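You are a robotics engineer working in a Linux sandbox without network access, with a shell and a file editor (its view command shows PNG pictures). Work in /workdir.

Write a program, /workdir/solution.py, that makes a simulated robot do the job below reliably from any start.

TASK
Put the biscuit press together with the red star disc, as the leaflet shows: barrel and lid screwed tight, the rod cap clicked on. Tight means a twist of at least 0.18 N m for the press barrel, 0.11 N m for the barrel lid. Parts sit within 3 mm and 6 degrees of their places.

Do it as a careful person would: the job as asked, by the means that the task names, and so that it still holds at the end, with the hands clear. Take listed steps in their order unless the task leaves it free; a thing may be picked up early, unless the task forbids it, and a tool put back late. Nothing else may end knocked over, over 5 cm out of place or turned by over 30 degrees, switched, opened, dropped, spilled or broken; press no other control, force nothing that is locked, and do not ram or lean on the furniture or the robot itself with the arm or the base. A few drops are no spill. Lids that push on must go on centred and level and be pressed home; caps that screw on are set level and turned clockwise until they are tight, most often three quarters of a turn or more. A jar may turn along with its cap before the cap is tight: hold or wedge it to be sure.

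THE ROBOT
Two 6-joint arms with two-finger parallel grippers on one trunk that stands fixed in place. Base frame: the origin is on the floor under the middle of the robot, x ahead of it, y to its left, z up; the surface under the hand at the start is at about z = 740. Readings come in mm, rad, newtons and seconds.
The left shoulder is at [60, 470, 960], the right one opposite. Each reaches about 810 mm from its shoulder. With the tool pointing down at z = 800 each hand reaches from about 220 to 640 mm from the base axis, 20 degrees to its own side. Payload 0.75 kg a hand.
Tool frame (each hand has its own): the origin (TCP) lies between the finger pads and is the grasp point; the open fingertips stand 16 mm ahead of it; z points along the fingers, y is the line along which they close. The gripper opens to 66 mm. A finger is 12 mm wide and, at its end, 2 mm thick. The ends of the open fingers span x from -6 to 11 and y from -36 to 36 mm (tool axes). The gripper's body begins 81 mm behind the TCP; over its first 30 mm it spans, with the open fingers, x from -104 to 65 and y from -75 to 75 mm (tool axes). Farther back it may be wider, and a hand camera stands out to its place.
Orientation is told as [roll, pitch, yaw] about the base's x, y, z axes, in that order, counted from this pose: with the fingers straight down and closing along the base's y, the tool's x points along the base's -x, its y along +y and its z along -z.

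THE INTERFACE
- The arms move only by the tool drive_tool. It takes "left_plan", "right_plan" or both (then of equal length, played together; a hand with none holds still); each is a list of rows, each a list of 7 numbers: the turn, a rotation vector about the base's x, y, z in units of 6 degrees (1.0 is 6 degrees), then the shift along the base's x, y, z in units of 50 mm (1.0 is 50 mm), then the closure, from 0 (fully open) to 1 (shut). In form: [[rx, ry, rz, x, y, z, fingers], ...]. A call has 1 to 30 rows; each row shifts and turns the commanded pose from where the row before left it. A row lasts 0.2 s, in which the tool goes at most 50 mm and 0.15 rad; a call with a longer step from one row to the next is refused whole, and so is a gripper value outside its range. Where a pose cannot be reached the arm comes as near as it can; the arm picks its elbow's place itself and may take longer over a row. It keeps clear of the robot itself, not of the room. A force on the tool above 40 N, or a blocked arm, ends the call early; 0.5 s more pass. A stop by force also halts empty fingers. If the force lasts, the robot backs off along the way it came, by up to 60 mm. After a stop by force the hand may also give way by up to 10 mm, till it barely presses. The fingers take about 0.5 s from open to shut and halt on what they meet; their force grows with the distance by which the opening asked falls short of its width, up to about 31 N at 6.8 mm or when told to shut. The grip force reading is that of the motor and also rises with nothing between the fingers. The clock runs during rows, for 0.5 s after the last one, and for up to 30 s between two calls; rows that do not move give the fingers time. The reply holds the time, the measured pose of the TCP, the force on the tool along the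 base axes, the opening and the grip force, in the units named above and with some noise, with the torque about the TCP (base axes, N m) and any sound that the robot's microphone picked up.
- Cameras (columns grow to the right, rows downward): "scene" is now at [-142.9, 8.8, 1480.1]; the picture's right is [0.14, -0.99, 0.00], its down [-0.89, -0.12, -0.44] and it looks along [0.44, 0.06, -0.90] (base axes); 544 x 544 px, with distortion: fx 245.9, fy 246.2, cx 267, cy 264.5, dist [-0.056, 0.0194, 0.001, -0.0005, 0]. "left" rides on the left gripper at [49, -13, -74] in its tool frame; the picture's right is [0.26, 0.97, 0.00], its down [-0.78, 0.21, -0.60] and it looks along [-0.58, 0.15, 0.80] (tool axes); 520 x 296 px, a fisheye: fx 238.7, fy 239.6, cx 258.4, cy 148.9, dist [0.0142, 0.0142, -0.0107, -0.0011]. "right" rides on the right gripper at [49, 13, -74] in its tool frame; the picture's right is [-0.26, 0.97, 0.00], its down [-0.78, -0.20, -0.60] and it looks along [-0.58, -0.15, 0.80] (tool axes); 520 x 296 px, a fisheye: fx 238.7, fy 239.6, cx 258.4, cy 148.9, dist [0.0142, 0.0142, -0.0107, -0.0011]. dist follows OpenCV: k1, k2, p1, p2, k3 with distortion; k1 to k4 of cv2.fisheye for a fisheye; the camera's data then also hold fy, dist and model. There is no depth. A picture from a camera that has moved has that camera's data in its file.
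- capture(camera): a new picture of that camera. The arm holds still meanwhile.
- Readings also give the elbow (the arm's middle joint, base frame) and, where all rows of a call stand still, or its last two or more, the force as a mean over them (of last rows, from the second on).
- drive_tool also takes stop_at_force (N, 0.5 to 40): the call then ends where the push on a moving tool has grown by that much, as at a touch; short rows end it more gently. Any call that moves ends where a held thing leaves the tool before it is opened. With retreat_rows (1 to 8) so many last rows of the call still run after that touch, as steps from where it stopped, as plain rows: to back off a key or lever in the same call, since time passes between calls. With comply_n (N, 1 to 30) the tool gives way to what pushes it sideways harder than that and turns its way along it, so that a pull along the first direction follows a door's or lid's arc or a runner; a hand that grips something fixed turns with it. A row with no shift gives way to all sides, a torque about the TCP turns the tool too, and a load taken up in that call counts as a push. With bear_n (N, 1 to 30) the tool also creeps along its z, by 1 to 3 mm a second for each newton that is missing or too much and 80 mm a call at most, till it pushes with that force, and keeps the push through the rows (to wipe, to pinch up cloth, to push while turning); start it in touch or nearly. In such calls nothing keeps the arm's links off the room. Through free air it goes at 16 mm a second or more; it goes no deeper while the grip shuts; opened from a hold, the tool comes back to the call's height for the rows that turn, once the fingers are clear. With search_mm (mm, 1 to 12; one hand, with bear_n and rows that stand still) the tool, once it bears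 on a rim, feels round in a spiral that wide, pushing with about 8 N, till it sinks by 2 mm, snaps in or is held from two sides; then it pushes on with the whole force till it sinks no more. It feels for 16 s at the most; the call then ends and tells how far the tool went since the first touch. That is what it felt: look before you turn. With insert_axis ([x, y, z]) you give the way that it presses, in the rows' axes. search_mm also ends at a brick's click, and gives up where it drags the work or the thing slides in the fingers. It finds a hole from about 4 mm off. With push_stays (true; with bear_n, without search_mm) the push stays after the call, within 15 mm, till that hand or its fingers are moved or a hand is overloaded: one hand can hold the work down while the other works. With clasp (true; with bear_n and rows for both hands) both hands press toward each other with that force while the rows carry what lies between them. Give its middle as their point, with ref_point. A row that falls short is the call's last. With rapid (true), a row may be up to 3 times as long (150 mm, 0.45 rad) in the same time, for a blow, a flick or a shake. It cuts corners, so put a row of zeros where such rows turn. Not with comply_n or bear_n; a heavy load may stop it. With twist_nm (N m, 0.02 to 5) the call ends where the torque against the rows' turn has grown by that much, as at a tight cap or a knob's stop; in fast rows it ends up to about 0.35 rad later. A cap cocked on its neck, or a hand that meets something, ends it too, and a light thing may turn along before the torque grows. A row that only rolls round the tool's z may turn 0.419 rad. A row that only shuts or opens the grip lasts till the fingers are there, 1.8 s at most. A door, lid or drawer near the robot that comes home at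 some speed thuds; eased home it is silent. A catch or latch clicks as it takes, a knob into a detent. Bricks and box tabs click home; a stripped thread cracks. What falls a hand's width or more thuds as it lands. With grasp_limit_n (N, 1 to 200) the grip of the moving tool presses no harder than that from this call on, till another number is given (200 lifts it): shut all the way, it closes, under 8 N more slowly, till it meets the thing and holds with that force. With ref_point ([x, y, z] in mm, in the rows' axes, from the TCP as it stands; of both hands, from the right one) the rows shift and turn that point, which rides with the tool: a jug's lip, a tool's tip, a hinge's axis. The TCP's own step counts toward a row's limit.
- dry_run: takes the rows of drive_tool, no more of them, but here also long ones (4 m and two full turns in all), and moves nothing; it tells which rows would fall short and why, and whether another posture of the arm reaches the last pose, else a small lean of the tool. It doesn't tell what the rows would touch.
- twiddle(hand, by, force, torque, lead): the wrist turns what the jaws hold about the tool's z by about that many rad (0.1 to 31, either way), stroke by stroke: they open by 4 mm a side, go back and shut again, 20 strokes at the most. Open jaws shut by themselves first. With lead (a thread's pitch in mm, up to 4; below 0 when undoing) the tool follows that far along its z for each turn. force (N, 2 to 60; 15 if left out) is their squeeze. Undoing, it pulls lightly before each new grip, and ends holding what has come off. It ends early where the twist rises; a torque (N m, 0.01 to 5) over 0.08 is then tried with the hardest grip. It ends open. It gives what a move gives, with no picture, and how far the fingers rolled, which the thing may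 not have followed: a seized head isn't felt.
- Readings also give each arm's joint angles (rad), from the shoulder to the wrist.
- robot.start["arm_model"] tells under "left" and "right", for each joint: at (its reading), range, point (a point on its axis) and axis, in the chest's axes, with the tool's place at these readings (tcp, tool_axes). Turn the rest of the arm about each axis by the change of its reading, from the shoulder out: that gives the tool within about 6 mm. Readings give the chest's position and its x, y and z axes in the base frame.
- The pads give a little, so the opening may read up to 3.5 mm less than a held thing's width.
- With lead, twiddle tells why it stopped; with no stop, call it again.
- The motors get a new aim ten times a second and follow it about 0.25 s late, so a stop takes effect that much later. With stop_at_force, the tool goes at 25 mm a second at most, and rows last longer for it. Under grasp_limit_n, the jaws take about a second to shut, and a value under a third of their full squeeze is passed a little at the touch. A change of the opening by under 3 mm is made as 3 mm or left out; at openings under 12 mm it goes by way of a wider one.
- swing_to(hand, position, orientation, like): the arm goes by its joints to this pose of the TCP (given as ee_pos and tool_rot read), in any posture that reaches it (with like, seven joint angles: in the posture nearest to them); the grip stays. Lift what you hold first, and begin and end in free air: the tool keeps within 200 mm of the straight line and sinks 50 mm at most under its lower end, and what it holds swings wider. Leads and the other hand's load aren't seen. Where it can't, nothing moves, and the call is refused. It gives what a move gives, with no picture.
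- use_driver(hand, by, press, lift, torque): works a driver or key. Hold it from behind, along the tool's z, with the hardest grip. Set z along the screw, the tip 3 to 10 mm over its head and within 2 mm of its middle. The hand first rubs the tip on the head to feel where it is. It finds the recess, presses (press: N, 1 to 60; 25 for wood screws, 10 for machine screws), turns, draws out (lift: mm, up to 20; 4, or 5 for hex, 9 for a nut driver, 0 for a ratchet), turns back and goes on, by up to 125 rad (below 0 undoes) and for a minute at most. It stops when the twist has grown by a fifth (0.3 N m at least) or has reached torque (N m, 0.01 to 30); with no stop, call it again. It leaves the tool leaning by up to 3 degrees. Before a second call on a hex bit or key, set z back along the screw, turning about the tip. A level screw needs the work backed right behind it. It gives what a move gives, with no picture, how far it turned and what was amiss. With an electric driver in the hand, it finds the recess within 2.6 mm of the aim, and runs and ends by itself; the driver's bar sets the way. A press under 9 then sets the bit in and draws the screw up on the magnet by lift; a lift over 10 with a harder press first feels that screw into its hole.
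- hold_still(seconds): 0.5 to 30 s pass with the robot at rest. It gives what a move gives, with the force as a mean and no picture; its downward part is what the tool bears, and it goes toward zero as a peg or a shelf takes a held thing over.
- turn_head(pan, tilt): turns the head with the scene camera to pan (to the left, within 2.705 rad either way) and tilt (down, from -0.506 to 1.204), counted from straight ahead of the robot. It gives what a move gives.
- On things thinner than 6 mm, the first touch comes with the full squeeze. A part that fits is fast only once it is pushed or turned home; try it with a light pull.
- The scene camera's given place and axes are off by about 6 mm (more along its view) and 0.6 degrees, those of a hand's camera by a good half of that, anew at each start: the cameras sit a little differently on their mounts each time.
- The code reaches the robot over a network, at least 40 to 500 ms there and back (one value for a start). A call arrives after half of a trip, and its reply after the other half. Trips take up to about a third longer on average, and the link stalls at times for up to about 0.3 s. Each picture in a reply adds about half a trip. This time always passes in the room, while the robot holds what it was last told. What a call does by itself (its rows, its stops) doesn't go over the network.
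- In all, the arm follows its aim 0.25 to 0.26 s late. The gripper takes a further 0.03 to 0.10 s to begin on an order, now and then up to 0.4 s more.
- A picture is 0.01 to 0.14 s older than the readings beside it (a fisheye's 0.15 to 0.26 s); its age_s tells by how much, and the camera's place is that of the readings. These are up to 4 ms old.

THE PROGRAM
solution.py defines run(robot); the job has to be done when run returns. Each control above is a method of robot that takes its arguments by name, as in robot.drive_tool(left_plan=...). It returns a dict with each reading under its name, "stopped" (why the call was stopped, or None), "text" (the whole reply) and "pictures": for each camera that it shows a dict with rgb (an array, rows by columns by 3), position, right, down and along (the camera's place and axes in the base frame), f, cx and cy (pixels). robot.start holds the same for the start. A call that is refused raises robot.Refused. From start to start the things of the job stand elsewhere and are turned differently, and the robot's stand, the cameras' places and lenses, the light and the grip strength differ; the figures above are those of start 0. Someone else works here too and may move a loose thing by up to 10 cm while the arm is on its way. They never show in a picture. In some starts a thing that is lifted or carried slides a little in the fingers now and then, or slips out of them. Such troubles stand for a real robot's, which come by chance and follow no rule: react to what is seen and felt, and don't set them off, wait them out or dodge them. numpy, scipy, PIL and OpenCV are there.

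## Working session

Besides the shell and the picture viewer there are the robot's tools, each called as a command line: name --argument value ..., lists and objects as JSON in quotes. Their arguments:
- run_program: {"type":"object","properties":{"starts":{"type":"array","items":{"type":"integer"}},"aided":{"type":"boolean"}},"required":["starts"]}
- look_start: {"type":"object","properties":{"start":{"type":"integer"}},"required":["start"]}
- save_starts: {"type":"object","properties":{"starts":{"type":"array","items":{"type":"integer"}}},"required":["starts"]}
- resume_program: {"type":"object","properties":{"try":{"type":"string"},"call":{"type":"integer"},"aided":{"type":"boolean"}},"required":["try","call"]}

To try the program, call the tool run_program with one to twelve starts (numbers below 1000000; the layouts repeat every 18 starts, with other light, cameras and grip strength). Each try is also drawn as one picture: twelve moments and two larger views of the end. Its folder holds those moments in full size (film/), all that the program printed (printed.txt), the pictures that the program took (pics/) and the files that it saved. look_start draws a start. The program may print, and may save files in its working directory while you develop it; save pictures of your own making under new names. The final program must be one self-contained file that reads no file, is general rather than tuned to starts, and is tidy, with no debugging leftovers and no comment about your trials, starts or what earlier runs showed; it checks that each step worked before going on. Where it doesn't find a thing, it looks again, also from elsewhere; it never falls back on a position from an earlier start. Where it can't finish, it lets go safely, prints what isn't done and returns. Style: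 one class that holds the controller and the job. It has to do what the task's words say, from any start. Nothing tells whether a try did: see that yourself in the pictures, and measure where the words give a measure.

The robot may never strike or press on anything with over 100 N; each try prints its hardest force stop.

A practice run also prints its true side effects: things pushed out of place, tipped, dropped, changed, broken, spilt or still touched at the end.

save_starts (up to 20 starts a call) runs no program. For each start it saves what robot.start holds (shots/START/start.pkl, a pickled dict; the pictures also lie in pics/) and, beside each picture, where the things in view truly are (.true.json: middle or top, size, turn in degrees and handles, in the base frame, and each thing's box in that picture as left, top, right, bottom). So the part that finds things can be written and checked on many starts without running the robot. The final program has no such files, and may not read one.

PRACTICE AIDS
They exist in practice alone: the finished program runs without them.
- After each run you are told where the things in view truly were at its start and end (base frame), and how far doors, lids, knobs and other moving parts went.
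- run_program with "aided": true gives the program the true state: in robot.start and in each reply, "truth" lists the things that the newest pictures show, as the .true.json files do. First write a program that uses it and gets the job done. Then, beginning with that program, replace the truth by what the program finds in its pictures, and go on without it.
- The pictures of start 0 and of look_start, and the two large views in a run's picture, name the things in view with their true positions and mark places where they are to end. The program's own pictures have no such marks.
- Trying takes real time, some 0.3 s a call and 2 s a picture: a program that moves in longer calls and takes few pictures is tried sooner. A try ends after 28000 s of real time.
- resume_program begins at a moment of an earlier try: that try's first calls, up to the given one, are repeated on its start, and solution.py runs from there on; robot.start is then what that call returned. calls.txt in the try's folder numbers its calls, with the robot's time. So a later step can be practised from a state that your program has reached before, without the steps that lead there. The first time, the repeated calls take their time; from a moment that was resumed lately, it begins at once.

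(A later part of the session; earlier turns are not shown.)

```bash
cd /workdir && cat src/c_find.py src/d_motion.py src/e_plan.py
```

```text
    # ---- Finding

    def map_table(self):
        """Finds the leaflet and the room that is free on the table in the scene camera's picture."""
        picture = develop(self.robot.capture(camera="scene")["pictures"]["scene"])
        pixels = project(picture, carry(inverse(picture.given), GROUND))
        classes = colour_classes(picture, table_colour(picture))
        self.bare_table = blur(sample(classes["table"], pixels), 4) > 0.5
        paper = sample(classes["white"], pixels)
        grid = np.stack(np.meshgrid(*[np.arange(-260, 261, CELL)] * 2, [0], indexing="ij"), -1)[:, :, 0]
        best = (0.5, None)
        for yaw in np.arange(-30, 31, 2) * DEG:
            depth, side, _ = np.moveaxis(grid @ turn(yaw * UP), -1, 0)
            low, side = (depth > 0) & (depth < 40), np.abs(side)
            zones = [(1.0, low & (side < 205)), (-0.7, (depth < 0) & (depth > -20) & (side < 205)),
                     (0.3, low & (side > 180) & (side < 210)), (-0.6, low & (side > 215) & (side < 245))]
            merit = cv2.filter2D(paper, -1, sum(weight * zone / zone.sum() for weight, zone in zones),
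                                 borderType=cv2.BORDER_CONSTANT)
            foot = GROUND.reshape(-1, 3)[merit.argmax()]
            best = max(best, (merit.max(), pose(turn(yaw * UP), foot)), key=lambda option: option[0])
        if best[1] is not None:
            depth, side, _ = np.moveaxis(carry(inverse(best[1]), GROUND), -1, 0)
            self.open_ground = (depth < 30) | (np.abs(side) > 200)
            face = np.linspace(*np.linspace(LEAFLET[:2], LEAFLET[2:4], 36).swapaxes(0, 1), 24).reshape(-1, 3)
            self.fixtures = [carry(best[1] @ shift(x=x), face) for x in (-8, 30, 70)]

    def unclaimed(self, picture, name):
        """The mask of the pixels that show neither a hand nor another part."""
        pieces = [corners for corners, _ in self.blockers(name, picture.camera, picture.hand)[1]]
        for other in (self.bodies.keys() & PROFILES.keys()) - {name}:
            pieces += part_pieces(other, self.relative(other, picture.camera)[0])
        return 1 - grown(cover(picture, pieces), 1)

    def candidates(self, picture, free, name):
        """Points on the sight lines to the patches that may be a part's mark, the likeliest first."""
        mark, classes, points = MARKS[name], picture.classes, GROUND + 18 * UP
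        pixels = project(picture, carry(inverse(self.where(picture.camera)), points))
        colour, radius, around = mark.colour, mark.radius, classes["table"] + classes["wood"]
        if name == "grip":
            colour, radius, around = "hole", 4, 0.45 * classes["wood"]
        patch, around = (sample(plan * free.astype(np.float32), pixels, cv2.BORDER_CONSTANT)
                         for plan in (classes[colour], around))
        response = blur(patch, 0.55 * radius) - blur(patch, 1.3 * radius)
        response *= ramp(blur(around, 2 * radius), 0.15, 0.4) * self.open_ground * in_picture(picture, pixels)
        peaks = (response > 0.08) & (response == cv2.dilate(response, np.ones((9, 9))))
        return points[peaks][np.argsort(-response[peaks])[:4]]

    def evidence(self, picture, free, name, fit):
        """How well a fit and the picture explain each other; nothing if the colours are wrong."""
        if fit is None or fit.merit < 0.35:
            return 0
        mark, classes = MARKS[name], picture.classes
        patch = cover(picture, [carry(fit.pose, drum(mark.radius, mark.low, mark.high))]) > 0
        whole = cover(picture, part_pieces(name, fit.pose))
        around = grown(whole, 5) > grown(whole, 2)
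        own, ground = classes[mark.colour], classes["table"] + classes["wood"]
        inside = in_picture(picture, project(picture, carry(fit.pose, SKINS[name]))).mean()
        if (inside < 0.8 or free[whole > 0].mean() < 0.75 or ground[around].mean() < 0.33
                or (own * free)[patch].mean() < (0.28 if name == "barrel" else 0.55)
                or name == "cap" and own[around].mean() > 0.25):
            return 0
        drawn = np.zeros_like(whole)
        drawn[tuple(fit.pixels.round().astype(int).T[::-1])] = 1
        edges = picture.edges * grown(whole, 2) * free
        explained = (edges * grown(drawn, 1)).sum() / edges.sum()
        upright = (self.where(picture.camera) @ fit.pose)[2, 2] > np.cos(10 * DEG)
        return (fit.merit + 0.04 * upright) * fit.count / (fit.count + 30) * (0.4 + explained)

    def detect(self, picture, name, least=LEAST_EVIDENCE):
        """Looks all over a picture for a part that lies loose, in any way that it may lie."""
        mark, camera, free = MARKS[name], self.where(picture.camera), self.unclaimed(picture, name)
        height = mark.high if name == "grip" else (mark.low + mark.high) / 2
        pivot = adjoint(shift(z=height))
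        spread = pivot @ np.diag([5] * 3 + [(3 if len(mark.tilts) == 1 else 8) * DEG] * 2 + [1e-3])**2 @ pivot.T
        best = None
        for point in self.candidates(picture, free, name):
            ray = unit(point - camera[:3, 3])
            for axis in resting_axes(mark.tilts):
                guess = pose(align(UP, axis)) @ shift(z=-height)
                rise = BOARD_Z - carry(guess, SKINS[name])[:, 2].min() - camera[2, 3]
                guess = shift(*(camera[:3, 3] + ray * rise / ray[2])) @ guess
                along = np.r_[ray @ guess[:3, :3], 0, 0, 0]
                fit = self.match(picture, name, inverse(camera) @ guess, spread + 12**2 * np.outer(along, along))
                evidence = self.evidence(picture, free, name, fit)
                if evidence > least:
                    best, least = fit, evidence
            if best and least > SURE_EVIDENCE:
                break
        self.last_fit = best
        if best:
            self.enter(picture, name, best)
            self.bodies[name].evidence = least
        return best is not None

    def enter(self, picture, name, fit):
        """Takes in a part that was detected, afresh unless it lies as it was thought to."""
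        found = self.where(picture.camera) @ fit.pose
        if name in self.bodies and self.bodies[name].parent is None:
            known = self.where(name)
            if np.linalg.norm((found - known)[:3, 3]) < 40 and angle(found[:3, 2], known[:3, 2]) < 12 * DEG:
                spin = pose(align(known[:3, 2], found[:3, 2]) @ known[:3, :3], found[:3, 3])
                change = adjoint(inverse(found) @ spin)
                fit.pose, fit.information = fit.pose @ inverse(found) @ spin, change.T @ fit.information @ change
                return self.fuse(picture, name, fit)
        self.put(name, None, found, [60] * 3 + [30 * DEG] * 2 + [1e-3])
        self.fuse(picture, name, fit)
        self.settle(name)

    def scan(self, hand, names):
        """Checks the named parts in a new picture, and looks for better places for those in doubt."""
        picture = self.take_picture(hand)
        if hand not in self.table_colours:
            self.table_colours[hand] = table_colour(picture)
        picture.classes = colour_classes(picture, self.table_colours[hand])
        for name in [name for name in names if name in self.bodies]:
            fit = self.track(picture, name)
            evidence = self.evidence(picture, self.unclaimed(picture, name), name, fit)
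            if evidence > LEAST_EVIDENCE:
                self.fuse(picture, name, fit)
                self.bodies[name].evidence = max(evidence, self.bodies[name].evidence) + 0.05
        for name in names:
            evidence = self.bodies[name].evidence if name in self.bodies else 0
            if evidence < SURE_EVIDENCE:
                self.detect(picture, name, max(evidence, LEAST_EVIDENCE))
        return picture

    def settle(self, name):
        """Tells the filter that a part rests on the table or a board; the ring and the rod stand upright."""
        part = self.where(name)
        floor, doubt = {"ring": (TABLE_Z, 1), "racked rod": (BOARD_Z, 1)}.get(name, (BOARD_Z + 5 * ("disc" in name), 5))
        resting = shift(z=floor - carry(part, SKINS[name])[:, 2].min()) @ part
        row = np.r_[part[2, :3], 0, 0, 0] / doubt
        information = np.outer(row, row)
        if len(MARKS[name].tilts) == 1 and part[2, 2] > np.cos(12 * DEG):
            resting = pose(align(part[:3, 2], UP) @ part[:3, :3], (*part[:2, 3], floor))
            information[3:5, 3:5] += np.eye(2) / (0.4 * doubt * DEG)**2
        self.correct(name, None, resting, information)

    def overviews(self):
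        """Brings the hands in turn to poses from which they overlook the table."""
        for x, y, lean in SURVEY:
            for hand in HANDS:
                side = np.sign(self.arms[hand].shoulder[1])
                tool = pose(turn([0, -lean * DEG, 0]) @ TOOL_DOWN, (x, y * side, 1000))
                q, cost = self.rate_poses(hand, tool[None, None], OPEN, self.obstacles(hand, other_arm=False))
                if np.isfinite(cost[0]) and not self.riders(hand):
                    self.make_room(hand, tool[:3, 3])
                    self.set_fingers(hand, OPEN)
                    self.travel(hand, q[0])
                    yield hand

    def survey(self):
        """Calibrates the cameras, maps the table and finds every part."""
        for hand in HANDS:
            self.calibrate_mount(self.take_picture(hand, self.robot.start["pictures"][hand]))
            self.swing_by_robot(hand, self.home(hand))
        self.map_table()
        for count, hand in enumerate(self.overviews()):
            self.scan(hand, MARKS)
            if count >= 3 and all(name in self.bodies for name in MARKS):
                break
        if "racked rod" in self.bodies:
            self.bodies["rod"] = self.bodies.pop("racked rod")
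            self.put("socket", "rod", np.eye(4), [0.3] * 3 + [0.5 * DEG] * 2 + [1e-3])

    def views_of(self, point):
        """Brings the hands in turn to look at the place round a point, and then at the whole table."""
        hand = min(HANDS, key=lambda side: np.linalg.norm(self.where(side)[:3, 3] - point))
        if not self.riders(hand):
            self.make_room(hand, point)
            toward = unit((self.arms[hand].shoulder - point) * (1, 1, 0))
            for aside in (0, 50 * DEG, -50 * DEG):
                if self.watch(hand, point, (290, 330), (0, 12, 24), (turn(aside * UP) @ toward)[:2]):
                    yield hand
        yield from self.overviews()

    def find(self, name):
        """Looks again for a part that isn't where it was thought to be."""
        last = carry(self.where(name), UP[None] * HEIGHT[name] / 2)[0] if name in self.bodies else None
        self.bodies.pop(name, None)
        sightings = 0
        for hand in self.overviews() if last is None else self.views_of(np.r_[last[:2], BOARD_Z]):
            self.scan(hand, [name])
            sightings += name in self.bodies
            if sightings > 2 or sightings and self.bodies[name].evidence > 0.42:
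                return
        if not sightings:
            raise Setback(f"the {name} can't be found")

    def free_spot(self, radius, cost, ignore=()):
        """The spot of least cost among those with bare table all round."""
        bare = self.bare_table.copy()
        for name in self.bodies.keys() & PROFILES.keys():
            middle = carry(self.where(name), UP[None] * HEIGHT[name] / 2)[0]
            reach = np.linalg.norm((GROUND - middle)[..., :2], axis=-1) - np.hypot(RADIUS[name], HEIGHT[name] / 2)
            bare = bare | (reach < 35) & (self.bare_table.any()) if name in ignore else bare & (reach > 0)
        room = CELL * cv2.distanceTransform(np.pad(bare, 1).astype(np.uint8), cv2.DIST_L2, 5)[1:-1, 1:-1]
        cost = cost + 3 * np.maximum(radius + 30 - room, 0) + 20 * np.maximum(radius + 12 - room, 0)
        return GROUND.reshape(-1, 3)[cost.argmin()]

    # ---- Motion

    def send(self, hand, rows):
        for first in range(0, len(rows), 30):
            self.read(self.robot.drive_tool(**{hand + "_plan": rows[first:first + 30]}))
            if self.reply["stopped"]:
                break
        return self.reply["stopped"]

    def aim_along(self, hand, aims):
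        """Moves the joints' aims through the given ones, a row for each."""
        arm = self.arms[hand]
        poses = forward(arm.shoulder, np.array([arm.aim, *aims]))
        rows = []
        for a, b in zip(poses, poses[1:]):
            spin, step = turn_vector(b[:3, :3] @ a[:3, :3].T), b[:3, 3] - a[:3, 3]
            count = int(max(np.linalg.norm(spin) / 0.145, np.linalg.norm(step) / 48)) + 1
            rows += [[*(spin / (6 * DEG * count)).tolist(), *(step / (50 * count)).tolist(), arm.closure]] * count
        stopped = self.send(hand, rows)
        arm.aim = arm.q + arm.bias if stopped else aims[-1]
        return stopped

    def drive(self, hand, path, touching=False):
        """Leads the joints along a path of readings, aiming ahead by what their friction takes up.

        In free air the aim returns to the middle of the dead band at the end, so the arm can't creep.
        """
        arm = self.arms[hand]
        path = np.vstack([arm.q, path])
        bands = dead_band(arm.shoulder, path)
        leads = [np.clip(arm.aim - arm.q - arm.bias, -bands[0], bands[0])]
        for step, band in zip(np.diff(path, axis=0), bands[1:]):
            leads.append(np.where(np.abs(step) > 2e-4, np.sign(step) * band, leads[-1]))
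        aims = [path[0] + arm.bias + leads[1], *(path[1:] + arm.bias + leads[1:])]
        aims += [aims[-1]] * 2 + [aims[-1] if touching else path[-1] + arm.bias]
        stopped = self.aim_along(hand, aims)
        if not stopped and not touching:
            lag = aims[-2] - arm.q
            moved = (np.abs(arm.q - path[0]) > 2e-3) & ((arm.q - path[0]) * leads[-1] > 0)
            bias = lag - np.where(moved, leads[-1], np.clip(lag - arm.bias, -bands[-1], bands[-1]))
            gain = np.where(moved & (np.abs(path[-1] - path[0]).max() < 0.15), 0.4, 1)
            bias = arm.bias + gain * (bias - arm.bias)
            arm.bias = np.clip(bias, SAG - 0.035, SAG + 0.035)
            arm.aim = arm.aim + arm.bias - bias
        return stopped

    def relax(self, hand):
        """Takes the load off a hand that presses on something."""
        arm = self.arms[hand]
        self.aim_along(hand, np.linspace(arm.aim, arm.q + arm.bias, 4)[1:])

    def rates(self, hand, point):
        """3 x 6: how a point that rides with the tool moves for a turn of each joint."""
        return (adjoint(shift(*-point)) @ self.frame(hand)[1][:, self.arms[hand].at][:, :6])[:3]

    def push(self, hand):
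        return self.reply[hand + "_ft_force"][2]

    def press(self, hand, point, force, lowest):
        """Presses straight down at a point, each joint by its share, until the tool sinks to a height."""
        arm = self.arms[hand]
        share = -self.rates(hand, point)[2] * 1e-3 / STIFFNESS
        for _ in range(12):
            missing = force - self.push(hand)
            if missing < 0.1 * force or self.where(hand)[2, 3] < lowest:
                break
            aim = arm.aim + share * min(missing, 10 if self.push(hand) < 18 else 5)
            if self.aim_along(hand, [(arm.aim + aim) / 2] + [aim] * 4):
                break

    def postures(self, hand, tools):
        """The joint readings (..., 2, 6) that bring the tool to true poses, and how well they suit."""
        arm = self.arms[hand]
        true = solve_arm(arm.shoulder, tools)
        q = true - arm.error[:6]
        wrist = tools[..., :3, 3] - HAND_LENGTH * tools[..., :3, 2] - arm.shoulder
        span = np.linalg.norm(wrist, axis=-1)[..., None]
        room = np.minimum(q - JOINT_LOW, JOINT_HIGH - q).min(-1)
        bend = np.abs(true[..., 4])
        cost = (np.maximum(span - 550, 0) / 25)**2 + (np.maximum(0.5 - bend, 0) / 0.15)**2
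        cost += (np.maximum(0.35 - room, 0) / 0.2)**2 + 0.25 * np.maximum(np.abs(q[..., 3]) - 1, 0)**2
        cramped = np.linalg.norm(wrist[..., :2], axis=-1)[..., None] < 170
        return q, np.where((span > 597) | (room < 0.06) | (bend < 0.12) | cramped, np.inf, cost)

    def nearest_posture(self, hand, tool, near):
        both = self.postures(hand, tool)[0]
        both += 2 * np.pi * np.round((near - both) / (2 * np.pi))
        return both[np.abs(both - near).sum(1).argmin()]

    def line(self, hand, target, speed=10.0, touching=False):
        """Moves the tool straight to a true pose, by `speed` mm a row."""
        arm, start = self.arms[hand], self.where(hand)
        gap = difference(start, target)
        count = int(max(np.linalg.norm(gap[:3]), 100 * np.linalg.norm(gap[3:])) / speed) + 1
        path = [arm.q]
        for share in np.arange(1, count + 1) / count:
            path.append(self.nearest_posture(hand, start @ nudge(share * gap), path[-1] + arm.error[6:])
                        - arm.error[6:])
        return self.drive(hand, np.clip(path[1:], JOINT_LOW, JOINT_HIGH), touching)

    def trim(self, hand, target, point, tolerance):
        """Takes out what is left between tool and target at a point of the tool, by few joints."""
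        arm = self.arms[hand]
        weights = np.array([1, 1, 0.4, 25, 25, 8])
        for _ in range(8):
            tool, twists = self.frame(hand)
            here, there = carry(tool, point[None])[0], carry(target, point[None])[0]
            gap = weights * np.r_[there - here, turn_vector(target[:3, :3] @ tool[:3, :3].T)]
            if np.linalg.norm(gap[:2]) < tolerance and np.linalg.norm(gap[2:]) < tolerance + 0.5:
                return
            rates = weights[:, None] * (adjoint(shift(*-here)) @ twists[:, arm.at][:, :6])
            for joints in ([3, 4], [0, 3, 4, 5], [0, 1, 3, 4, 5], [0, 2, 3, 4, 5], list(range(6))):
                step = np.zeros(6)
                step[joints] = np.linalg.lstsq(rates[:, joints], gap, rcond=None)[0]
                left = gap - rates @ step
                if np.linalg.norm(left[:2]) < tolerance / 2 and np.linalg.norm(left[2:]) < tolerance + 0.3:
                    break
            step *= np.abs(step) > 7e-4
            self.drive(hand, np.clip(arm.q + step * min(1, 0.1 / (np.abs(step).max() + 1e-9)),
                                     JOINT_LOW, JOINT_HIGH))

    def swing(self, hand, q):
        """Goes by the joints; the robot's own swing takes the wrist through its straight posture."""
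        arm = self.arms[hand]
        path = np.linspace(arm.q, q, int(np.abs(q - arm.q).max() / 0.06) + 2)[1:]
        straight = np.flatnonzero(np.abs(path[:, 4]) < 0.15)
        if len(straight):
            if straight[0]:
                self.drive(hand, path[:straight[0]])
            last = min(straight[-1] + 1, len(path) - 1)
            for i in [*range(straight[0] + 6, last, 6), last]:
                self.swing_by_robot(hand, path[i])
            path = path[last:]
        return self.drive(hand, path)

    def swing_by_robot(self, hand, q):
        arm = self.arms[hand]
        q = q + arm.bias
        tool = forward(arm.shoulder, q)
        orientation = Rotation.from_matrix(tool[:3, :3] @ TOOL_DOWN).as_euler("xyz")
        self.read(self.robot.swing_to(hand=hand, position=tool[:3, 3].tolist(), orientation=orientation.tolist(),
                                      like=np.insert(q * arm.signs, 2, 0).tolist()))
        arm.aim = q

    def set_fingers(self, hand, width):
        arm, closure = self.arms[hand], float(np.clip(1 - width / OPEN, 0, 1))
        if closure != arm.closure:
            arm.closure = closure
            self.send(hand, [[0.0] * 6 + [closure]] * 3)

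    # ---- Planning

    def obstacles(self, hand, ignore=(), other_arm=True, drop=0.0):
        """Points on everything that a hand has to keep clear of; the other hand is about to go down by `drop`."""
        points = [carry(self.where(name), SKINS[name]) for name, body in self.bodies.items()
                  if name in SKINS and name not in ignore and body.parent != hand]
        points += self.fixtures + [np.linspace((PLATE_X, -600, PLATE_Z), (PLATE_X, 600, PLATE_Z), 120)]
        if other_arm:
            arm = self.arms[OTHER[hand]]
            for corners in hand_pieces(arm.width):
                edges = np.linspace(corners[:, None], corners[None], 5).reshape(-1, 3)
                edges = carry(self.where(OTHER[hand]), np.unique(edges.round(), axis=0))
                points += [edges - UP * depth for depth in np.linspace(0, drop, 1 + int(np.ceil(drop / 35)))]
            elbow, wrist, _, _ = links(arm.shoulder, arm.q)
            points += [np.linspace(elbow, wrist, 10) + 45 * way for way in np.vstack([np.eye(3), -np.eye(3)])]
        return np.vstack(points)

    def clearance(self, tools, width, points, load=None, floor=BOARD_Z):
        """The least gap at each tool pose; the hand's body has to keep 10 mm more than the fingers."""
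        pieces = hand_pieces(width) + ([] if load is None else [load])
        gaps = np.full(len(tools), 60.0)
        for i, corners in enumerate(pieces):
            extra = 10 if 2 <= i < 2 + len(HAND_BOXES) else 0
            placed = carry(tools, corners)
            gaps = np.minimum(gaps, placed[..., 2].min(1) - (BOARD_Z if extra else floor) - extra)
            gaps = np.minimum(gaps, np.maximum(placed[..., 0] - PLATE_X, placed[..., 2] - PLATE_Z).min(1) - 10)
            planes = np.unique(ConvexHull(corners).equations.round(3), axis=0).astype(np.float32)
            for k in np.flatnonzero(gaps > -5):
                near = points[((points > placed[k].min(0) - 40) & (points < placed[k].max(0) + 40)).all(1)]
                if len(near):
                    local = (near - tools[k, :3, 3]) @ tools[k, :3, :3]
                    gaps[k] = min(gaps[k], (local @ planes[:, :3].T + planes[:, 3]).max(1).min() - extra)
        return gaps

    def load(self, hand):
        for name in self.riders(hand):
            return carry(self.bodies[name].local, drum(RADIUS[name], 0, HEIGHT[name]))

    def home(self, hand):
        side = np.sign(self.arms[hand].shoulder[1])
        return np.array([-side * 0.5, -0.55, 2.1, 0.0, 1.45, 0.0])

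    def route(self, hand, goal):
        """The postures on a way to a goal that is clear of everything known, or None."""
        arm = self.arms[hand]
        points, load = self.obstacles(hand), self.load(hand)

        def gaps(path):
            return self.clearance(forward(arm.shoulder, path + arm.error[:6]), arm.width, points, load)

        def raised(q, rise):
            tool = forward(arm.shoulder, q + arm.error[:6])
            inward = unit((arm.shoulder - tool[:3, 3]) * (1, 1, 0))
            lifted = self.nearest_posture(hand, shift(*(rise * (UP + 0.35 * inward))) @ tool, q)
            return np.clip(lifted, JOINT_LOW, JOINT_HIGH)

        routes = [[]] + [route for rise in (40, 90, 150) for route in (
            [raised(arm.q, rise)], [raised(goal, rise)], [raised(arm.q, rise), raised(goal, rise)])]
        for _ in range(40):
            middle = raised(arm.q + (goal - arm.q) * self.random.random(6), 80)
            middle[:3] += (self.home(hand) - middle)[:3] * self.random.random(3)
            routes.append([raised(arm.q, 60 * self.random.random()), middle,
                           raised(goal, 60 * self.random.random())])
        ends = gaps(np.array([arm.q, goal]))
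        best = (-np.inf, None)
        for route in routes:
            stops = [arm.q, *route, goal]
            path = np.vstack([np.linspace(a, b, int(np.abs((b - a) * (3, 3, 3, 1.5, 1.5, 1)).max() / 0.12) + 2)
                              for a, b in zip(stops, stops[1:])])
            tips = forward(arm.shoulder, path)[:, :3, 3]
            needed = np.minimum(np.min([ends[i] - 1 + 0.15 * np.linalg.norm(tips - tips[-i], axis=1)
                                        for i in (0, 1)], axis=0), 20)
            best = max(best, ((gaps(path) - needed).min(), stops[1:]), key=lambda option: option[0])
            if best[0] > 0:
                break
        return best[1] if best[0] > -10 else None

    def follow(self, hand, route):
        if route is None:
            raise Setback(f"there is no clear way for the {hand} hand")
        for q in route:
            if self.swing(hand, q):
                raise Setback(f"the {hand} arm was stopped on its way")

    def travel(self, hand, goal):
        self.follow(hand, self.route(hand, goal))

    def park(self, hand):
        if np.abs(self.arms[hand].q - self.home(hand))[:3].max() > 0.1:
            self.travel(hand, np.r_[self.home(hand)[:5], np.clip(self.arms[hand].q[5], -0.5, 0.5)])

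    def rate_poses(self, hand, stages, width, points, floor=BOARD_Z):
        """Costs of short moves, each given as its tool poses (stage, move, 4, 4), and their first postures."""
        q, cost = self.postures(hand, stages)
        cost = cost.max(0) + np.where(np.abs(np.diff(q, axis=0)).max((0, 3), initial=0) > 1.2, np.inf, 0)
        cost += 0.1 * np.abs(q[0] - self.arms[hand].q)[..., 3:].sum(-1)
        q, cost = q[0, np.arange(len(cost)), cost.argmin(1)], cost.min(1)
        for tools in stages[::-1]:
            live = np.flatnonzero(np.isfinite(cost))
            gaps = self.clearance(tools[live], width, points, floor=floor)
            cost[live] += np.where(gaps < 0, np.inf, 4 * np.exp(-np.abs(gaps) / 4)) / len(stages)
        return q, cost

    def watch(self, hand, target, distances=(135, 165, 200, 250), leans=(10, 22, 34, 46, 58), heading=None, drop=0.0):
        """Brings a hand's camera to look slantwise at a point, past the other hand; False if it can't."""
        arm = self.arms[hand]
        way, lean, distance = (grid.ravel() for grid in np.meshgrid(
            np.arange(0, 360, 12) * DEG, np.array(leans) * DEG, distances))
        camera = self.bodies[hand + " camera"].local[:3, 3]
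        sight = unit([-0.45, -camera[1] / 110, 0.89])
        rotation = turn(way[:, None] * UP) @ TOOL_DOWN @ turn(lean[:, None] * (0, -1, 0))
        tools = pose(rotation, target) @ pose(position=-camera - distance[:, None] * sight)
        eyes = carry(tools, camera[None])[:, 0]
        q, cost = self.rate_poses(hand, tools[None], OPEN + 24, self.obstacles(hand, drop=drop))
        cost += (distance / 110)**2 + ((lean - np.mean(leans) * DEG) / (25 * DEG))**2
        cost += 20 * (eyes[:, 0] < PLATE_X + 10)
        cost += 2 * angle((eyes - target)[:, :2], (arm.shoulder - target)[:2] if heading is None else heading)**2
        for corners in hand_pieces(self.arms[OTHER[hand]].width)[2:]:
            cost += 20 * behind_piece(carry(self.where(OTHER[hand]), corners), eyes, target, 8)
        self.set_fingers(hand, OPEN)
        for _ in range(4):
            best = cost.argmin()
            route = self.route(hand, q[best]) if np.isfinite(cost[best]) else None
            if route is not None:
                self.follow(hand, route)
                return True
            cost[np.linalg.norm(eyes - eyes[best], axis=1) < 50] = np.inf
        return False
```

```bash
cd /workdir && cat src/f_job.py src/x_dev.py e4.py dv.py calls.py zoom.py show.py
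```

```text
    # ---- Handling

    def look(self, hand, names):
        picture = self.take_picture(hand)
        return {name: self.observe(picture, name) for name in names}

    def riders(self, parent):
        return [name for name, body in self.bodies.items() if body.parent == parent and name in PROFILES]

    def stack(self):
        return ["ring"] + self.riders("ring")

    def plan_grasp(self, name, hold, places):
        """Picks hand, grasp and opening so that the part can be taken and brought to the poses `places`."""
        part, leans = self.where(name), np.array(hold.leans) * DEG
        spin, lean = (grid.ravel() for grid in np.meshgrid(SPINS, leans))
        grasps = grasp_pose(hold, spin, lean)
        floor = min(BOARD_Z, carry(part, SKINS[name])[:, 2].min())
        options = []
        for hand in HANDS:
            cost = 0.5 * ((np.abs(lean) - abs(leans[0])) / (20 * DEG))**2
            if len(places):
                stages = np.array([place @ grasps for place in places])
                points = self.obstacles(hand, [name] + self.stack(), other_arm=False)
                there = self.rate_poses(hand, stages, 2 * hold.radius + 10, points, TABLE_Z)[1]
                cost = cost + np.repeat(there.reshape(len(leans), -1).min(1), len(SPINS))
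            stages = np.array([part @ grasps @ shift(z=-back) for back in (hold.standoff + 30, hold.standoff, 0)])
            points = self.obstacles(hand, [name], other_arm=False)
            for width, penalty in ((min(OPEN, 2 * hold.radius + 20), 0), (2 * hold.radius + 9, 1.5)):
                q, here = self.rate_poses(hand, stages, width, points, floor)
                best = (cost + here).argmin()
                options.append(Record(cost=(cost + here)[best] + penalty, hand=hand, q=q[best], width=width,
                                      tool=part @ grasps[best], lean=lean[best], hold=hold))
        return min(options, key=lambda option: option.cost)

    def grasp_target(self, name, plan):
        """The planned grasp, brought onto the part's latest pose."""
        part = self.where(name)
        closing = part[:3, :3].T @ plan.tool[:3, 1]
        return part @ grasp_pose(plan.hold, np.array(np.arctan2(-closing[0], closing[1])), plan.lean)

    def recognise(self, hand, name):
        """Looks at a part from near; one that may lie in several ways is tried in all of them."""
        picture = self.take_picture(hand)
        if self.bodies[name].parent is None and name in MARKS and len(MARKS[name].tilts) > 1:
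            picture.classes = colour_classes(picture, self.table_colours[hand])
            tracked = self.evidence(picture, self.unclaimed(picture, name), name, self.track(picture, name))
            if self.detect(picture, name, max(tracked + 0.03, LEAST_EVIDENCE)):
                return True
        return self.observe(picture, name)

    def approach(self, name, hold, places):
        """Brings the open fingers round a part, guided by the hand's camera."""
        for _ in range(5):
            plan = self.plan_grasp(name, hold, places)
            if not np.isfinite(plan.cost):
                raise Setback(f"the {name} can't be taken as it lies")
            hand, before = plan.hand, self.where(name)
            self.make_room(hand, plan.tool[:3, 3])
            self.set_fingers(hand, OPEN)
            self.travel(hand, plan.q)
            if not self.recognise(hand, name):
                self.find(name)
                continue
            now = self.where(name)
            if np.linalg.norm((now - before)[:3, 3]) > 20 or angle(now[:3, 2], before[:3, 2]) > 9 * DEG:
                continue
            self.line(hand, self.grasp_target(name, plan) @ shift(z=-hold.standoff))
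            if not self.look(hand, [name])[name]:
                self.line(hand, self.where(hand) @ shift(z=-30))
                self.find(name)
                continue
            self.set_fingers(hand, plan.width)
            target = self.grasp_target(name, plan)
            self.trim(hand, target @ shift(z=-hold.standoff), hold.point, 1.5)
            self.line(hand, target @ shift(z=-1.5), speed=5)
            self.look(hand, [name])
            self.trim(hand, self.grasp_target(name, plan), hold.point, 0.6)
            return hand
        raise Setback(f"the {name} wasn't where it had been seen")

    def make_room(self, hand, point):
        other = OTHER[hand]
        if np.linalg.norm((self.where(other)[:3, 3] - point)[:2]) < 330:
            self.park(other)

    def grip(self, hand, name, hold):
        """Shuts the fingers on a part, which they draw to their middle."""
        for other in self.riders(name):
            self.attach(other, None)
        self.attach(name, hand)
        self.arms[hand].hold, self.bodies[name].play = hold, 1.0
        self.set_fingers(hand, 0)
        self.check_hold(hand, name)
        body, middle = self.bodies[name], adjoint(shift(z=hold.height))
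        self.covariance[body.at, body.at] += middle @ np.diag([1, 1, 0.7, 2 * DEG, 2 * DEG, 0])**2 @ middle.T
        centre = carry(body.local, hold.height * UP[None])[0] * (1, 0, 1)
        axis = body.local[:3, 2]
        pinched = pose(align(axis, unit(axis * (1, 0, 1))) @ body.local[:3, :3], centre) @ shift(z=-hold.height)
        closing = pinched[1, :3]
        rows = np.array([np.r_[closing, 0, 0, 0] / 0.5, np.r_[0, 0, 0, np.cross(UP, closing)] / (1 * DEG)])
        rows = rows @ np.linalg.inv(middle)
        self.correct(name, hand, pinched, rows.T @ rows)

    def take(self, name, places):
        """Grips a part and lifts it clear."""
        hold = HOLDS[name]
        hand = self.approach(name, hold, places)
        self.grip(hand, name, hold)
        self.line(hand, shift(z=hold.lift) @ self.where(hand), speed=6)
        self.check_hold(hand, name)
        self.look(hand, [name])
        return hand

    def check_hold(self, hand, name):
        if abs(self.arms[hand].width - 2 * self.arms[hand].hold.radius + 1.5) > 3.5:
            self.let_go(hand, None)
            raise Setback(f"the fingers don't hold the {name}")

    def let_go(self, hand, parent, back=45.0, opening=10.0):
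        """Opens a little and draws the fingers back."""
        self.relax(hand)
        for name in self.riders(hand):
            self.attach(name, parent)
            self.loosen(name, [1] * 3 + [1 * DEG] * 2 + [0])
        self.set_fingers(hand, self.arms[hand].width + opening)
        self.line(hand, self.where(hand) @ shift(z=-back), speed=6)

    def carry_to(self, hand, name, places):
        """Brings a held part to the first of the poses `places`, turned about its axis as suits the arm."""
        spins = pose(turn(SPINS[:, None] * UP))
        stages = np.array([place @ spins @ inverse(self.bodies[name].local) for place in places])
        points = self.obstacles(hand, self.stack(), other_arm=False)
        q, cost = self.rate_poses(hand, stages, self.arms[hand].width + 10, points, TABLE_Z)
        cost += 0.3 * q[:, 5]**2
        if not np.isfinite(cost.min()):
            raise Setback(f"the {name} can't be brought to its place as it is held")
        self.make_room(hand, places[0][:3, 3])
        self.travel(hand, q[cost.argmin()])
        self.check_hold(hand, name)

    def tool_for(self, hand, name, place):
        """The tool pose that brings a held part onto the axis and height of `place` with the least turn."""
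        part = self.where(name)
        goal = pose(align(part[:3, 2], place[:3, 2]) @ part[:3, :3], place[:3, 3])
        return goal @ inverse(self.bodies[name].local)

    def stand_down(self, hand, name, spot):
        """Sets a held part upright on the table."""
        place = shift(*spot)
        self.carry_to(hand, name, [shift(z=30) @ place, place])
        self.line(hand, self.tool_for(hand, name, shift(z=8) @ place))
        self.trim(hand, self.tool_for(hand, name, shift(z=8) @ place), self.bodies[name].local[:3, 3], 1.0)
        self.line(hand, self.tool_for(hand, name, shift(z=-4) @ place), speed=2.5, touching=True)
        self.let_go(hand, None)
        self.look(hand, [name])
        part = self.where(name)
        upright = pose(align(part[:3, 2], UP) @ part[:3, :3], (*part[:2, 3], TABLE_Z))
        self.correct(name, None, upright, np.diag([0, 0, 1 / 0.3, 1 / (0.2 * DEG), 1 / (0.2 * DEG), 0])**2)
        self.bodies[name].play = 0.05

    def level(self, height, guide="ring"):
        """The pose on a guide's axis at a height above the ring's foot."""
        axis = self.where(guide)
        return axis @ shift(z=(carry(self.where("ring"), height * UP[None])[0] - axis[:3, 3]) @ axis[:3, 2])

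    def height_of(self, name):
        return self.relative(name, "ring")[0][2, 3]

    def line_up(self, hand, name, guide, mouth, aside, tolerance):
        """Holds a part just over a mouth, from where the shoulder alone takes it in; both cameras check."""
        names = [*self.stack(), name]
        foot = self.bodies[name].local[:3, 3]
        for _ in range(5):
            self.look(OTHER[hand], names)
            self.look(hand, names)
            self.check_hold(hand, name)
            entry = self.level(mouth, guide) @ shift(*aside)
            way = self.rates(hand, entry[:3, 3])[:, 1]
            hover = shift(*(HOVER * way / way[2])) @ entry
            miss = inverse(hover) @ self.where(name)
            self.trace('miss', miss[:3, 3], angle(miss[:3, 2], UP) / DEG)
            off = np.linalg.norm(miss[:2, 3])
            if off < tolerance and abs(miss[2, 3]) < 1.5 and miss[2, 2] > np.cos(1.5 * DEG):
                return
            target = self.tool_for(hand, name, hover)
            if miss[2, 3] > 5:
                if off > 2:
                    self.line(hand, shift(z=miss[2, 3] - 2) @ target, speed=4)
                self.line(hand, shift(z=1.5) @ target, speed=5)
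            self.trim(hand, target, foot, tolerance)
            if off < 1.5 and abs(miss[2, 3]) < 3:
                return

    def feed(self, hand, name, guide, mouth, depth, tolerance):
        """Gets a held part `depth` deep into a narrow mouth, trying round about while it is held up."""
        arm = self.arms[hand]
        for aside in SEARCH:
            self.line_up(hand, name, guide, mouth, aside * 0.6 * tolerance, tolerance)
            rate = -self.rates(hand, self.where(name)[:3, 3])[2, 1]
            for extra in (1, 3):
                step = (self.height_of(name) - mouth + depth + extra) / rate
                self.drive(hand, arm.q + np.outer([0.5, 1], [0, step, 0, 0, 0, 0]), touching=True)
                self.trace('sank', name, mouth, self.relative(name, "ring")[0][:3, 3], self.reply[hand + "_ft_force"], self.true(name, "ring"))
                if self.height_of(name) < mouth - depth:
                    return
            self.drive(hand, [arm.q - [0, (HOVER + 0.5) / rate, 0, 0, 0, 0]])
        raise Setback(f"the {name} doesn't go in")

    def lower(self, hand, name, guide, height):
        """Lowers a held part along its guide in stages, until it is at a height or held up."""
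        while True:
            before = self.height_of(name)
            stage = max(height, before - 12)
            self.line(hand, self.tool_for(hand, name, self.level(stage, guide)), speed=4, touching=True)
            self.trace('lowered', name, stage, self.relative(name, "ring")[0][:3, 3], self.reply[hand + "_ft_force"], self.true(name, "ring"))
            if stage == height or self.height_of(name) > before - 4:
                return self.height_of(name)

    def bring(self, name, guide, high, low):
        """Fetches a part and holds it over the press, with the other hand's camera on it."""
        places = [self.level(high + 18, guide), self.level(low, guide)]
        hand = self.take(name, places)
        self.carry_to(hand, name, places)
        self.watch(OTHER[hand], self.level(high, guide)[:3, 3], drop=high + 18 - low)
        return hand

    def seat(self, name, height, play=0.1):
        """Tells the filter that a part sits on the press's axis."""
        self.put(name, "ring", shift(z=height), play * np.array([3, 3, 5, 3 * DEG, 3 * DEG, 1e-3]))
        self.bodies[name].play = play

    def screw(self, name, torque):
        """Turns a part clockwise, stroke by stroke, until it takes a torque.

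        The hand's push holds the press on the table. It is raised as long as the press turns along too early.
        """
        hold = HOLDS[name + " top"]
        hand = self.approach(name, hold, [])
        arm, force, twists = self.arms[hand], 10.0, [0.0] * 3
        for _ in range(9):
            self.drive(hand, np.linspace(arm.q, np.r_[arm.q[:5], -STROKE], 12)[1:])
            self.look(hand, self.stack())
            target = self.grasp_target(name, Record(tool=self.where(hand), hold=hold, lean=0.0))
            self.trim(hand, target, hold.point, 0.8)
            arm.hold, lowest = hold, self.where(hand)[2, 3] - 9
            self.set_fingers(hand, 0)
            self.check_hold(hand, name)
            while arm.q[5] < STROKE - 0.2:
                self.press(hand, self.where(name)[:3, 3], force, lowest)
                roll = 0.2 if twists[-1] > 0.11 else min(1.1, STROKE - arm.q[5])
                self.aim_along(hand, [arm.aim + [0, 0, 0, 0, 0, roll]] * 3)
                twists.append(self.reply[hand + "_ft_torque"][2])
                self.trace('turned', arm.q[5], twists[-1], (arm.aim - arm.q - arm.bias)[5] * 1e3, self.reply[hand + "_ee_pos"], self.reply[hand + "_ft_force"], self.true(name, "ring"))
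                if min(twists[-3:]) > 0.11 and np.mean(twists[-3:]) > torque:
                    self.let_go(hand, None, hold.standoff)
                    return hand
                if 0.11 < twists[-1] < torque + 0.02:
                    force = min(force + 3, 27)
            self.relax(hand)
            self.set_fingers(hand, OPEN)
            self.loosen("ring", [2, 2, 0, 0, 0, 0])
            self.loosen(name, [0.2, 0.2, 2, 0, 0, 0])
        raise Setback(f"the {name} doesn't get tight")

    def place_ring(self):
        """Stands the ring where both hands reach well above it, clear of the robot and the table's edge."""
        reach = np.max([np.linalg.norm((GROUND - arm.shoulder)[..., :2], axis=-1) for arm in self.arms.values()], 0)
        site = self.free_spot(RADIUS["ring"], reach + 3 * np.maximum(310 - GROUND[..., 0], 0), ["ring"])
        self.trace('site', site)
        self.stand_down(self.take("ring", [shift(*site + 30 * UP), shift(*site)]), "ring", site)


import pickle, time, copy, traceback
np.set_printoptions(precision=1, suppress=True, linewidth=220)
TN = {'biscuit press foot ring': 'ring', 'red star disc': 'disc', 'piston': 'piston', 'press barrel': 'barrel', 'barrel lid': 'lid', 'wooden palm grip': 'grip', 'rod cap': 'cap', 'plunger rod': 'rod', 'leaflet': 'leaflet', 'yellow round disc': 'yellow disc', 'blue flower disc': 'blue disc'}


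LOG = open('log.txt', 'w', buffering=1)


def note(*a):
    print(*a, file=LOG)


class Spy:
    def __init__(s, robot):
        s.robot, s.n, s.start, s.Refused, s.truth, s.calls = robot, 0, robot.start, robot.Refused, {}, []
        s.note(robot.start)

    def note(s, r):
        for t in r.get('truth') or []:
            if t['name'] in TN: s.truth[TN[t['name']]] = t

    def __getattr__(s, k):
        def f(**kw):
            s.n += 1
            r = getattr(s.robot, k)(**kw); s.note(r)
            s.calls.append((s.n, k, kw, {a: b for a, b in r.items() if a != 'pictures'}))
            if r.get('stopped'): note(f'  #{s.n} {k} STOPPED', r['stopped'], '|', r['text'][:200].replace('\n', ' '))
            for line in r.get('text', '').split('\n'):
                if any(w in line.lower() for w in ('sound', 'heard', 'click', 'thud', 'crack')): note(f'  #{s.n} SOUND', line[:200])
            return r
        return f


class Dev(PressAssembler):
    def __init__(s, robot):
        s.views, s.states, s.t0, s.points = [], [], time.time(), {}
        super().__init__(Spy(robot))

    def say(s, *a):
        note(f'#{s.robot.n} t{s.reply["time"]:.0f}', *[round(float(x), 2) if isinstance(x, float) else x for x in a])

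    trace = say

    def plan_grasp(s, name, hold, places):
        p = super().plan_grasp(name, hold, places); s.say('plan', name, p.hand, f'cost {p.cost:.1f} lean {p.lean / DEG:.0f} w {p.width}', p.q); return p

    def grip(s, hand, name, hold):
        d = s.relative(name, hand)[0]
        s.say('grip', name, 'at', carry(d, hold.height * UP[None])[0] - hold.point, 'axis', d[:3, 2] / DEG)
        try: super().grip(hand, name, hold)
        finally: s.say('   width', s.arms[hand].width, s.reply[hand + '_grasp_force'])

    def detect(s, picture, name, least=LEAST_EVIDENCE):
        r = super().detect(picture, name, least)
        if r:
            s.fits.append((name, r, s.last_fit, np.zeros(6))); s.say('detected', name, '%.2f' % s.bodies[name].evidence, s.where(name)[:3, 3], 'tilt %.0f' % (angle(s.where(name)[:3, 2], UP) / DEG))
        return r

    def true(s, *names):
        return [(n, t['centre'], t['tilt'], t['yaw']) for n in names for t in [s.robot.truth.get(n)] if t]

    def snapshot(s):
        return copy.deepcopy({k: v for k, v in s.__dict__.items() if k not in ('robot', 'points', 'views', 'states', 'last_fit', 'reply', 'pic', 'fits', 'bare_table', 'open_ground', 'fixtures')})

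    def take_picture(s, hand, shot=None):
        s.flush()
        p = super().take_picture(hand, shot); s.pic, s.fits = p, []
        s.states.append(dict(n=s.robot.n, hand=hand, state=s.snapshot(), shot={k: v for k, v in vars(p).items() if k not in ('smooth', 'maps', 'given', 'hand', 'camera', 'edges', 'classes', 'red')}, truth=dict(s.robot.truth), fits=s.fits))
        return p

    def observe(s, picture, name):
        before = s.relative(name, picture.camera)[0]
        r = super().observe(picture, name); f = s.last_fit
        if f is not None:
            d = difference(before @ shift(z=HEIGHT[name] / 2), f.pose @ shift(z=HEIGHT[name] / 2))
            s.fits.append((name, r, f, d))
        return r

    def flush(s):
        if getattr(s, 'pic', None) is None or not s.fits: return
        s.say(s.pic.hand[0], ' | '.join(f"{n}{'' if r else '?' if r is None else '!'} {f.score:.2f}/{f.count} d{np.linalg.norm(d[:3]):.1f},{np.linalg.norm(d[3:5]) / DEG:.1f} s{getattr(f, 'surprise', 0):.0f}" for n, r, f, d in s.fits))
        s.pic = None

    def look(s, *a, **k):
        r = super().look(*a, **k); s.flush(); return r

    def compare(s, *names):
        for n in names:
            T = s.where(n); t = s.robot.truth.get(n)
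            rel = inverse(s.where('ring')) @ T
            s.say('   ', n, 'est', carry(T, UP[None] * HEIGHT[n] / 2)[0], 'tilt %.1f' % (angle(T[:3, 2], UP) / DEG), 'rel', rel[:3, 3], 'true', t and (t['centre'], t['tilt'], t['yaw']))

    def checkpoint(s, tag):
        s.flush(); s.say('CHECKPOINT', tag); s.points[tag] = (s.robot.n, s.snapshot())

    @classmethod
    def resume(cls, robot, folder, tag=None, n=None):
        s = cls.__new__(cls); L = pickle.load(open(f'/workdir/runs/{folder}/log.pkl', 'rb'))
        s.views, s.states, s.t0, s.points = [], [], time.time(), {}
        k, state = L['points'][tag] if tag else (n, L['end'])
        s.__dict__.update(state); s.t0 = time.time(); s.robot = Spy(robot); s.robot.n = k
        s.bare_table, s.open_ground, s.fixtures = L['maps']; s.read(robot.start)
        return s

    def done(s):
        s.flush()
        pickle.dump(dict(states=s.states, calls=s.robot.calls, end=s.snapshot(), points=s.points, maps=(s.bare_table, s.open_ground, s.fixtures)), open('log.pkl', 'wb'))
        note('real', round(time.time() - s.t0), 'cpu', round(time.process_time()), 'pics', len(s.states), 'errors', {h: (a.error[:6] / DEG).round(1).tolist() for h, a in s.arms.items()})


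def run(robot):
    a = Dev.resume(robot, '011_start39', n=234)
    h = 'right'; arm = a.arms[h]
    np.set_printoptions(precision=2)
    def goto(aim, rows=3):
        p, q = forward(arm.shoulder, np.array([arm.aim, aim]))
        a.send(h, [[*(turn_vector(q[:3, :3] @ p[:3, :3].T) / (6 * DEG)).tolist(), *((q - p)[:3, 3] / 50).tolist(), arm.closure]] + [[0.0] * 6 + [arm.closure]] * rows)
        arm.aim = aim
    def jac():
        return adjoint(shift(*-forward(arm.shoulder, arm.q)[:3, 3])) @ joint_twists(arm.shoulder, arm.q)
    def tau():
        return jac().T @ np.r_[np.array(a.reply[h + '_ft_force']) * 1e-3, a.reply[h + '_ft_torque']]
    try:
        arm.closure = 0.0
        a.attach('barrel', 'ring'); a.bodies['barrel'].local = shift(z=28)
        a.swing_by_robot(h, arm.q + [0, -0.06, 0.02, 0, 0.04, 0])
        a.line(h, shift(z=20) @ a.where(h))
        a.drive(h, np.linspace(arm.q, np.r_[arm.q[:5], -1.5], 30)[1:])
        a.line(h, shift(z=-5) @ a.where(h))
        a.loosen('ring', [8, 8, 1, DEG, DEG, 0])
        a.look(h, ['barrel', 'ring'], 3); a.look(h, ['barrel', 'ring']); a.compare('ring', 'barrel')
        mid = arm.aim.copy(); band = dead_band(arm.shoulder, arm.q); a.say('band', band * 1e3, 'bias', arm.bias * 1e3)
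        for j in range(6):
            out = []
            for s in (1, -1, 1, -1):
                aim = mid.copy(); aim[j] += s * max(0.7 * band[j], 0.004); goto(aim, 12); out.append(((arm.aim - arm.q)[j], tau()[j]))
            out = np.array(out); a.say('joint', j, out[:, 0] * 1e3, out[:, 1], 'K', np.polyfit(*out.T, 1)[0])
        goto(mid)
        hold = Record(radius=23.2, height=86, point=np.array([1.5, 0, 15]))
        plan = Record(tool=a.where(h), hold=hold, lean=np.array(0.0))
        a.line(h, a.grasp_target('barrel', plan)); a.look(h, ['barrel', 'ring'])
        a.trim(h, a.grasp_target('barrel', plan), hold.point, 0.6)
        a.set_fingers(h, 0)
        K = np.array([100, 300, 300, 30, 60, 15.0])
        q0 = arm.q.copy()
        for F in (0, 5, 10, 15, 20, 25, 30):
            aim = q0 + arm.bias + jac()[2] * -F * 1e-3 / K
            goto(aim, 6)
            a.say('press', F, a.reply[h + '_ee_pos'], a.reply[h + '_ft_force'], 'w', arm.width, 'dq', (arm.q - q0) * 1e3, 'e', (arm.aim - arm.q - arm.bias) * 1e3, 'tau', tau(), a.true('barrel'))
            if a.reply[h + '_ft_force'][2] > 28: break
        for i in range(5):
            goto(arm.aim + [0, 0, 0, 0, 0, 0.12], 3)
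            a.say('turn', a.reply[h + '_ee_pos'], a.reply[h + '_ft_force'], 'e', (arm.aim - arm.q - arm.bias) * 1e3, a.reply[h + '_ft_torque'][2], a.true('barrel', 'ring'))
        a.look(h, ['barrel'])
    except Exception:
        note(traceback.format_exc())
    a.done()
import os; os.environ['OMP_NUM_THREADS']='1'; os.environ['OPENBLAS_NUM_THREADS']='1'
import glob,pickle,time,json,sys
exec(''.join(open(f).read() for f in sorted(glob.glob('/workdir/src/[a-l]_*.py'))))
np.set_printoptions(precision=2,suppress=True,linewidth=200)
def sheet(ims,out,cols=5):
    ims=list(ims)
    while len(ims)%cols: ims.append(ims[0]*0)
    cv2.imwrite(out,np.vstack([np.hstack(ims[i:i+cols]) for i in range(0,len(ims),cols)]))
def big(p,k=2,g=1.): return cv2.resize((255*(p.rgb[:,:,::-1]/255.)**g).astype(np.uint8),None,fx=k,fy=k,interpolation=cv2.INTER_CUBIC)
def dots(im,px,k=2,c=(255,0,255)):
    for u in px: cv2.circle(im,tuple(((u*k+(k-1)/2)*16).round().astype(int).tolist()),12,c,-1,cv2.LINE_AA,4)
TN = {'biscuit press foot ring': 'ring', 'red star disc': 'disc', 'piston': 'piston', 'press barrel': 'barrel', 'barrel lid': 'lid', 'wooden palm grip': 'grip', 'rod cap': 'cap', 'plunger rod': 'rod', 'leaflet': 'leaflet', 'yellow round disc': 'yellow disc', 'blue flower disc': 'blue disc'}
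import pickle,sys,glob
d=glob.glob('runs/*'+sys.argv[1]+'*')[-1]; lo,hi=map(int,sys.argv[2].split('-')); L=pickle.load(open(d+'/log.pkl','rb')) if 0 else None
exec(open('dv.py').read())
L=pickle.load(open(d+'/log.pkl','rb'))
for n,k,kw,r in L['calls']:
    if lo<=n<=hi and k!='capture':
        h=kw.get('hand') or ('left' if 'left_plan' in kw else 'right')
        T={TN.get(t['name']):t for t in r.get('truth') or []}
        print(n,k[:5],h[0],r[h+'_ee_pos'],r[h+'_ft_force'],r[h+'_ft_torque'][2],'w',r[h+'_width'],r[h+'_grasp_force'],*[f"{x} {[int(v) for v in T[x]['centre']]} {T[x]['tilt']}" for x in sys.argv[3:] if x in T])
# zoom.py run name n1 n2 ... : crops of a part's fit, raw above and with the fit below
exec(open('lab.py').read().split("if __name__")[0])
d=glob.glob('runs/*'+sys.argv[1]+'*')[-1]; name=sys.argv[2]; L=pickle.load(open(d+'/log.pkl','rb')); want=set()
for x in sys.argv[3:]:
    lo,hi=x.split('-') if '-' in x else (x,x); want|=set(range(int(lo),int(hi)+1))
top,bot=[],[]; S=int(os.environ.get('S',260)); Z=float(os.environ.get('Z',1.6))
for st in L['states']:
    if st['n'] not in want: continue
    p=pic_of(st); a=revive(st['state']); f=[f for n,r,f,_ in st['fits'] if n==name]
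    T=f[-1].pose if f else a.relative(name,p.camera)[0]
    top.append(crop(None,p,name,T,f"{st['n']} {st['hand']}",S,Z)); bot.append(crop(a,p,name,T,f"{f[-1].score:.2f}" if f else 'prior',S,Z))
C=int(os.environ.get('C',6)); ims=[]
for i in range(0,len(top),C):
    pad=[top[0]*0]*(C-len(top[i:i+C])); ims+=top[i:i+C]+pad+([] if os.environ.get('RAW') else bot[i:i+C]+pad)
sheet(ims,'v/m.png',C)
# show.py run_dir n1 n2 ... (call numbers; ranges a-b)  [env K scale, C cols]
exec(open('lab.py').read().split("if __name__")[0])
d=glob.glob('runs/*'+sys.argv[1]+'*')[-1] if not os.path.isdir(sys.argv[1]) else sys.argv[1]
L=pickle.load(open(d+'/log.pkl','rb')); k=float(os.environ.get('K',1)); ims=[]
want=set()
for x in sys.argv[2:]:
    lo,hi=(x.split('-')*2)[:2] if '-' in x else (x,x); want|=set(range(int(lo),int(hi)+1))
for st in L['states']:
    if st['n'] not in want: continue
    p=pic_of(st); a=revive(st['state']); im=big(p,k,float(os.environ.get('G',1)))
    if not os.environ.get('RAW'):
      for n,r,f,_ in st['fits']:
        for u in f.pixels[::1 if k>1.4 else 2]: cv2.circle(im,tuple(((u*k+(k-1)/2)*16).round().astype(int).tolist()),8,(255,0,255) if r else (0,0,255),-1,cv2.LINE_AA,4)
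    im=im[::-1,::-1].copy(); cv2.putText(im,f"{st['n']} {st['hand']}",(5,15),0,.5,(0,255,255),1); ims.append(im)
sheet(ims,'v/m.png',min(len(ims),int(os.environ.get('C',3))))
```

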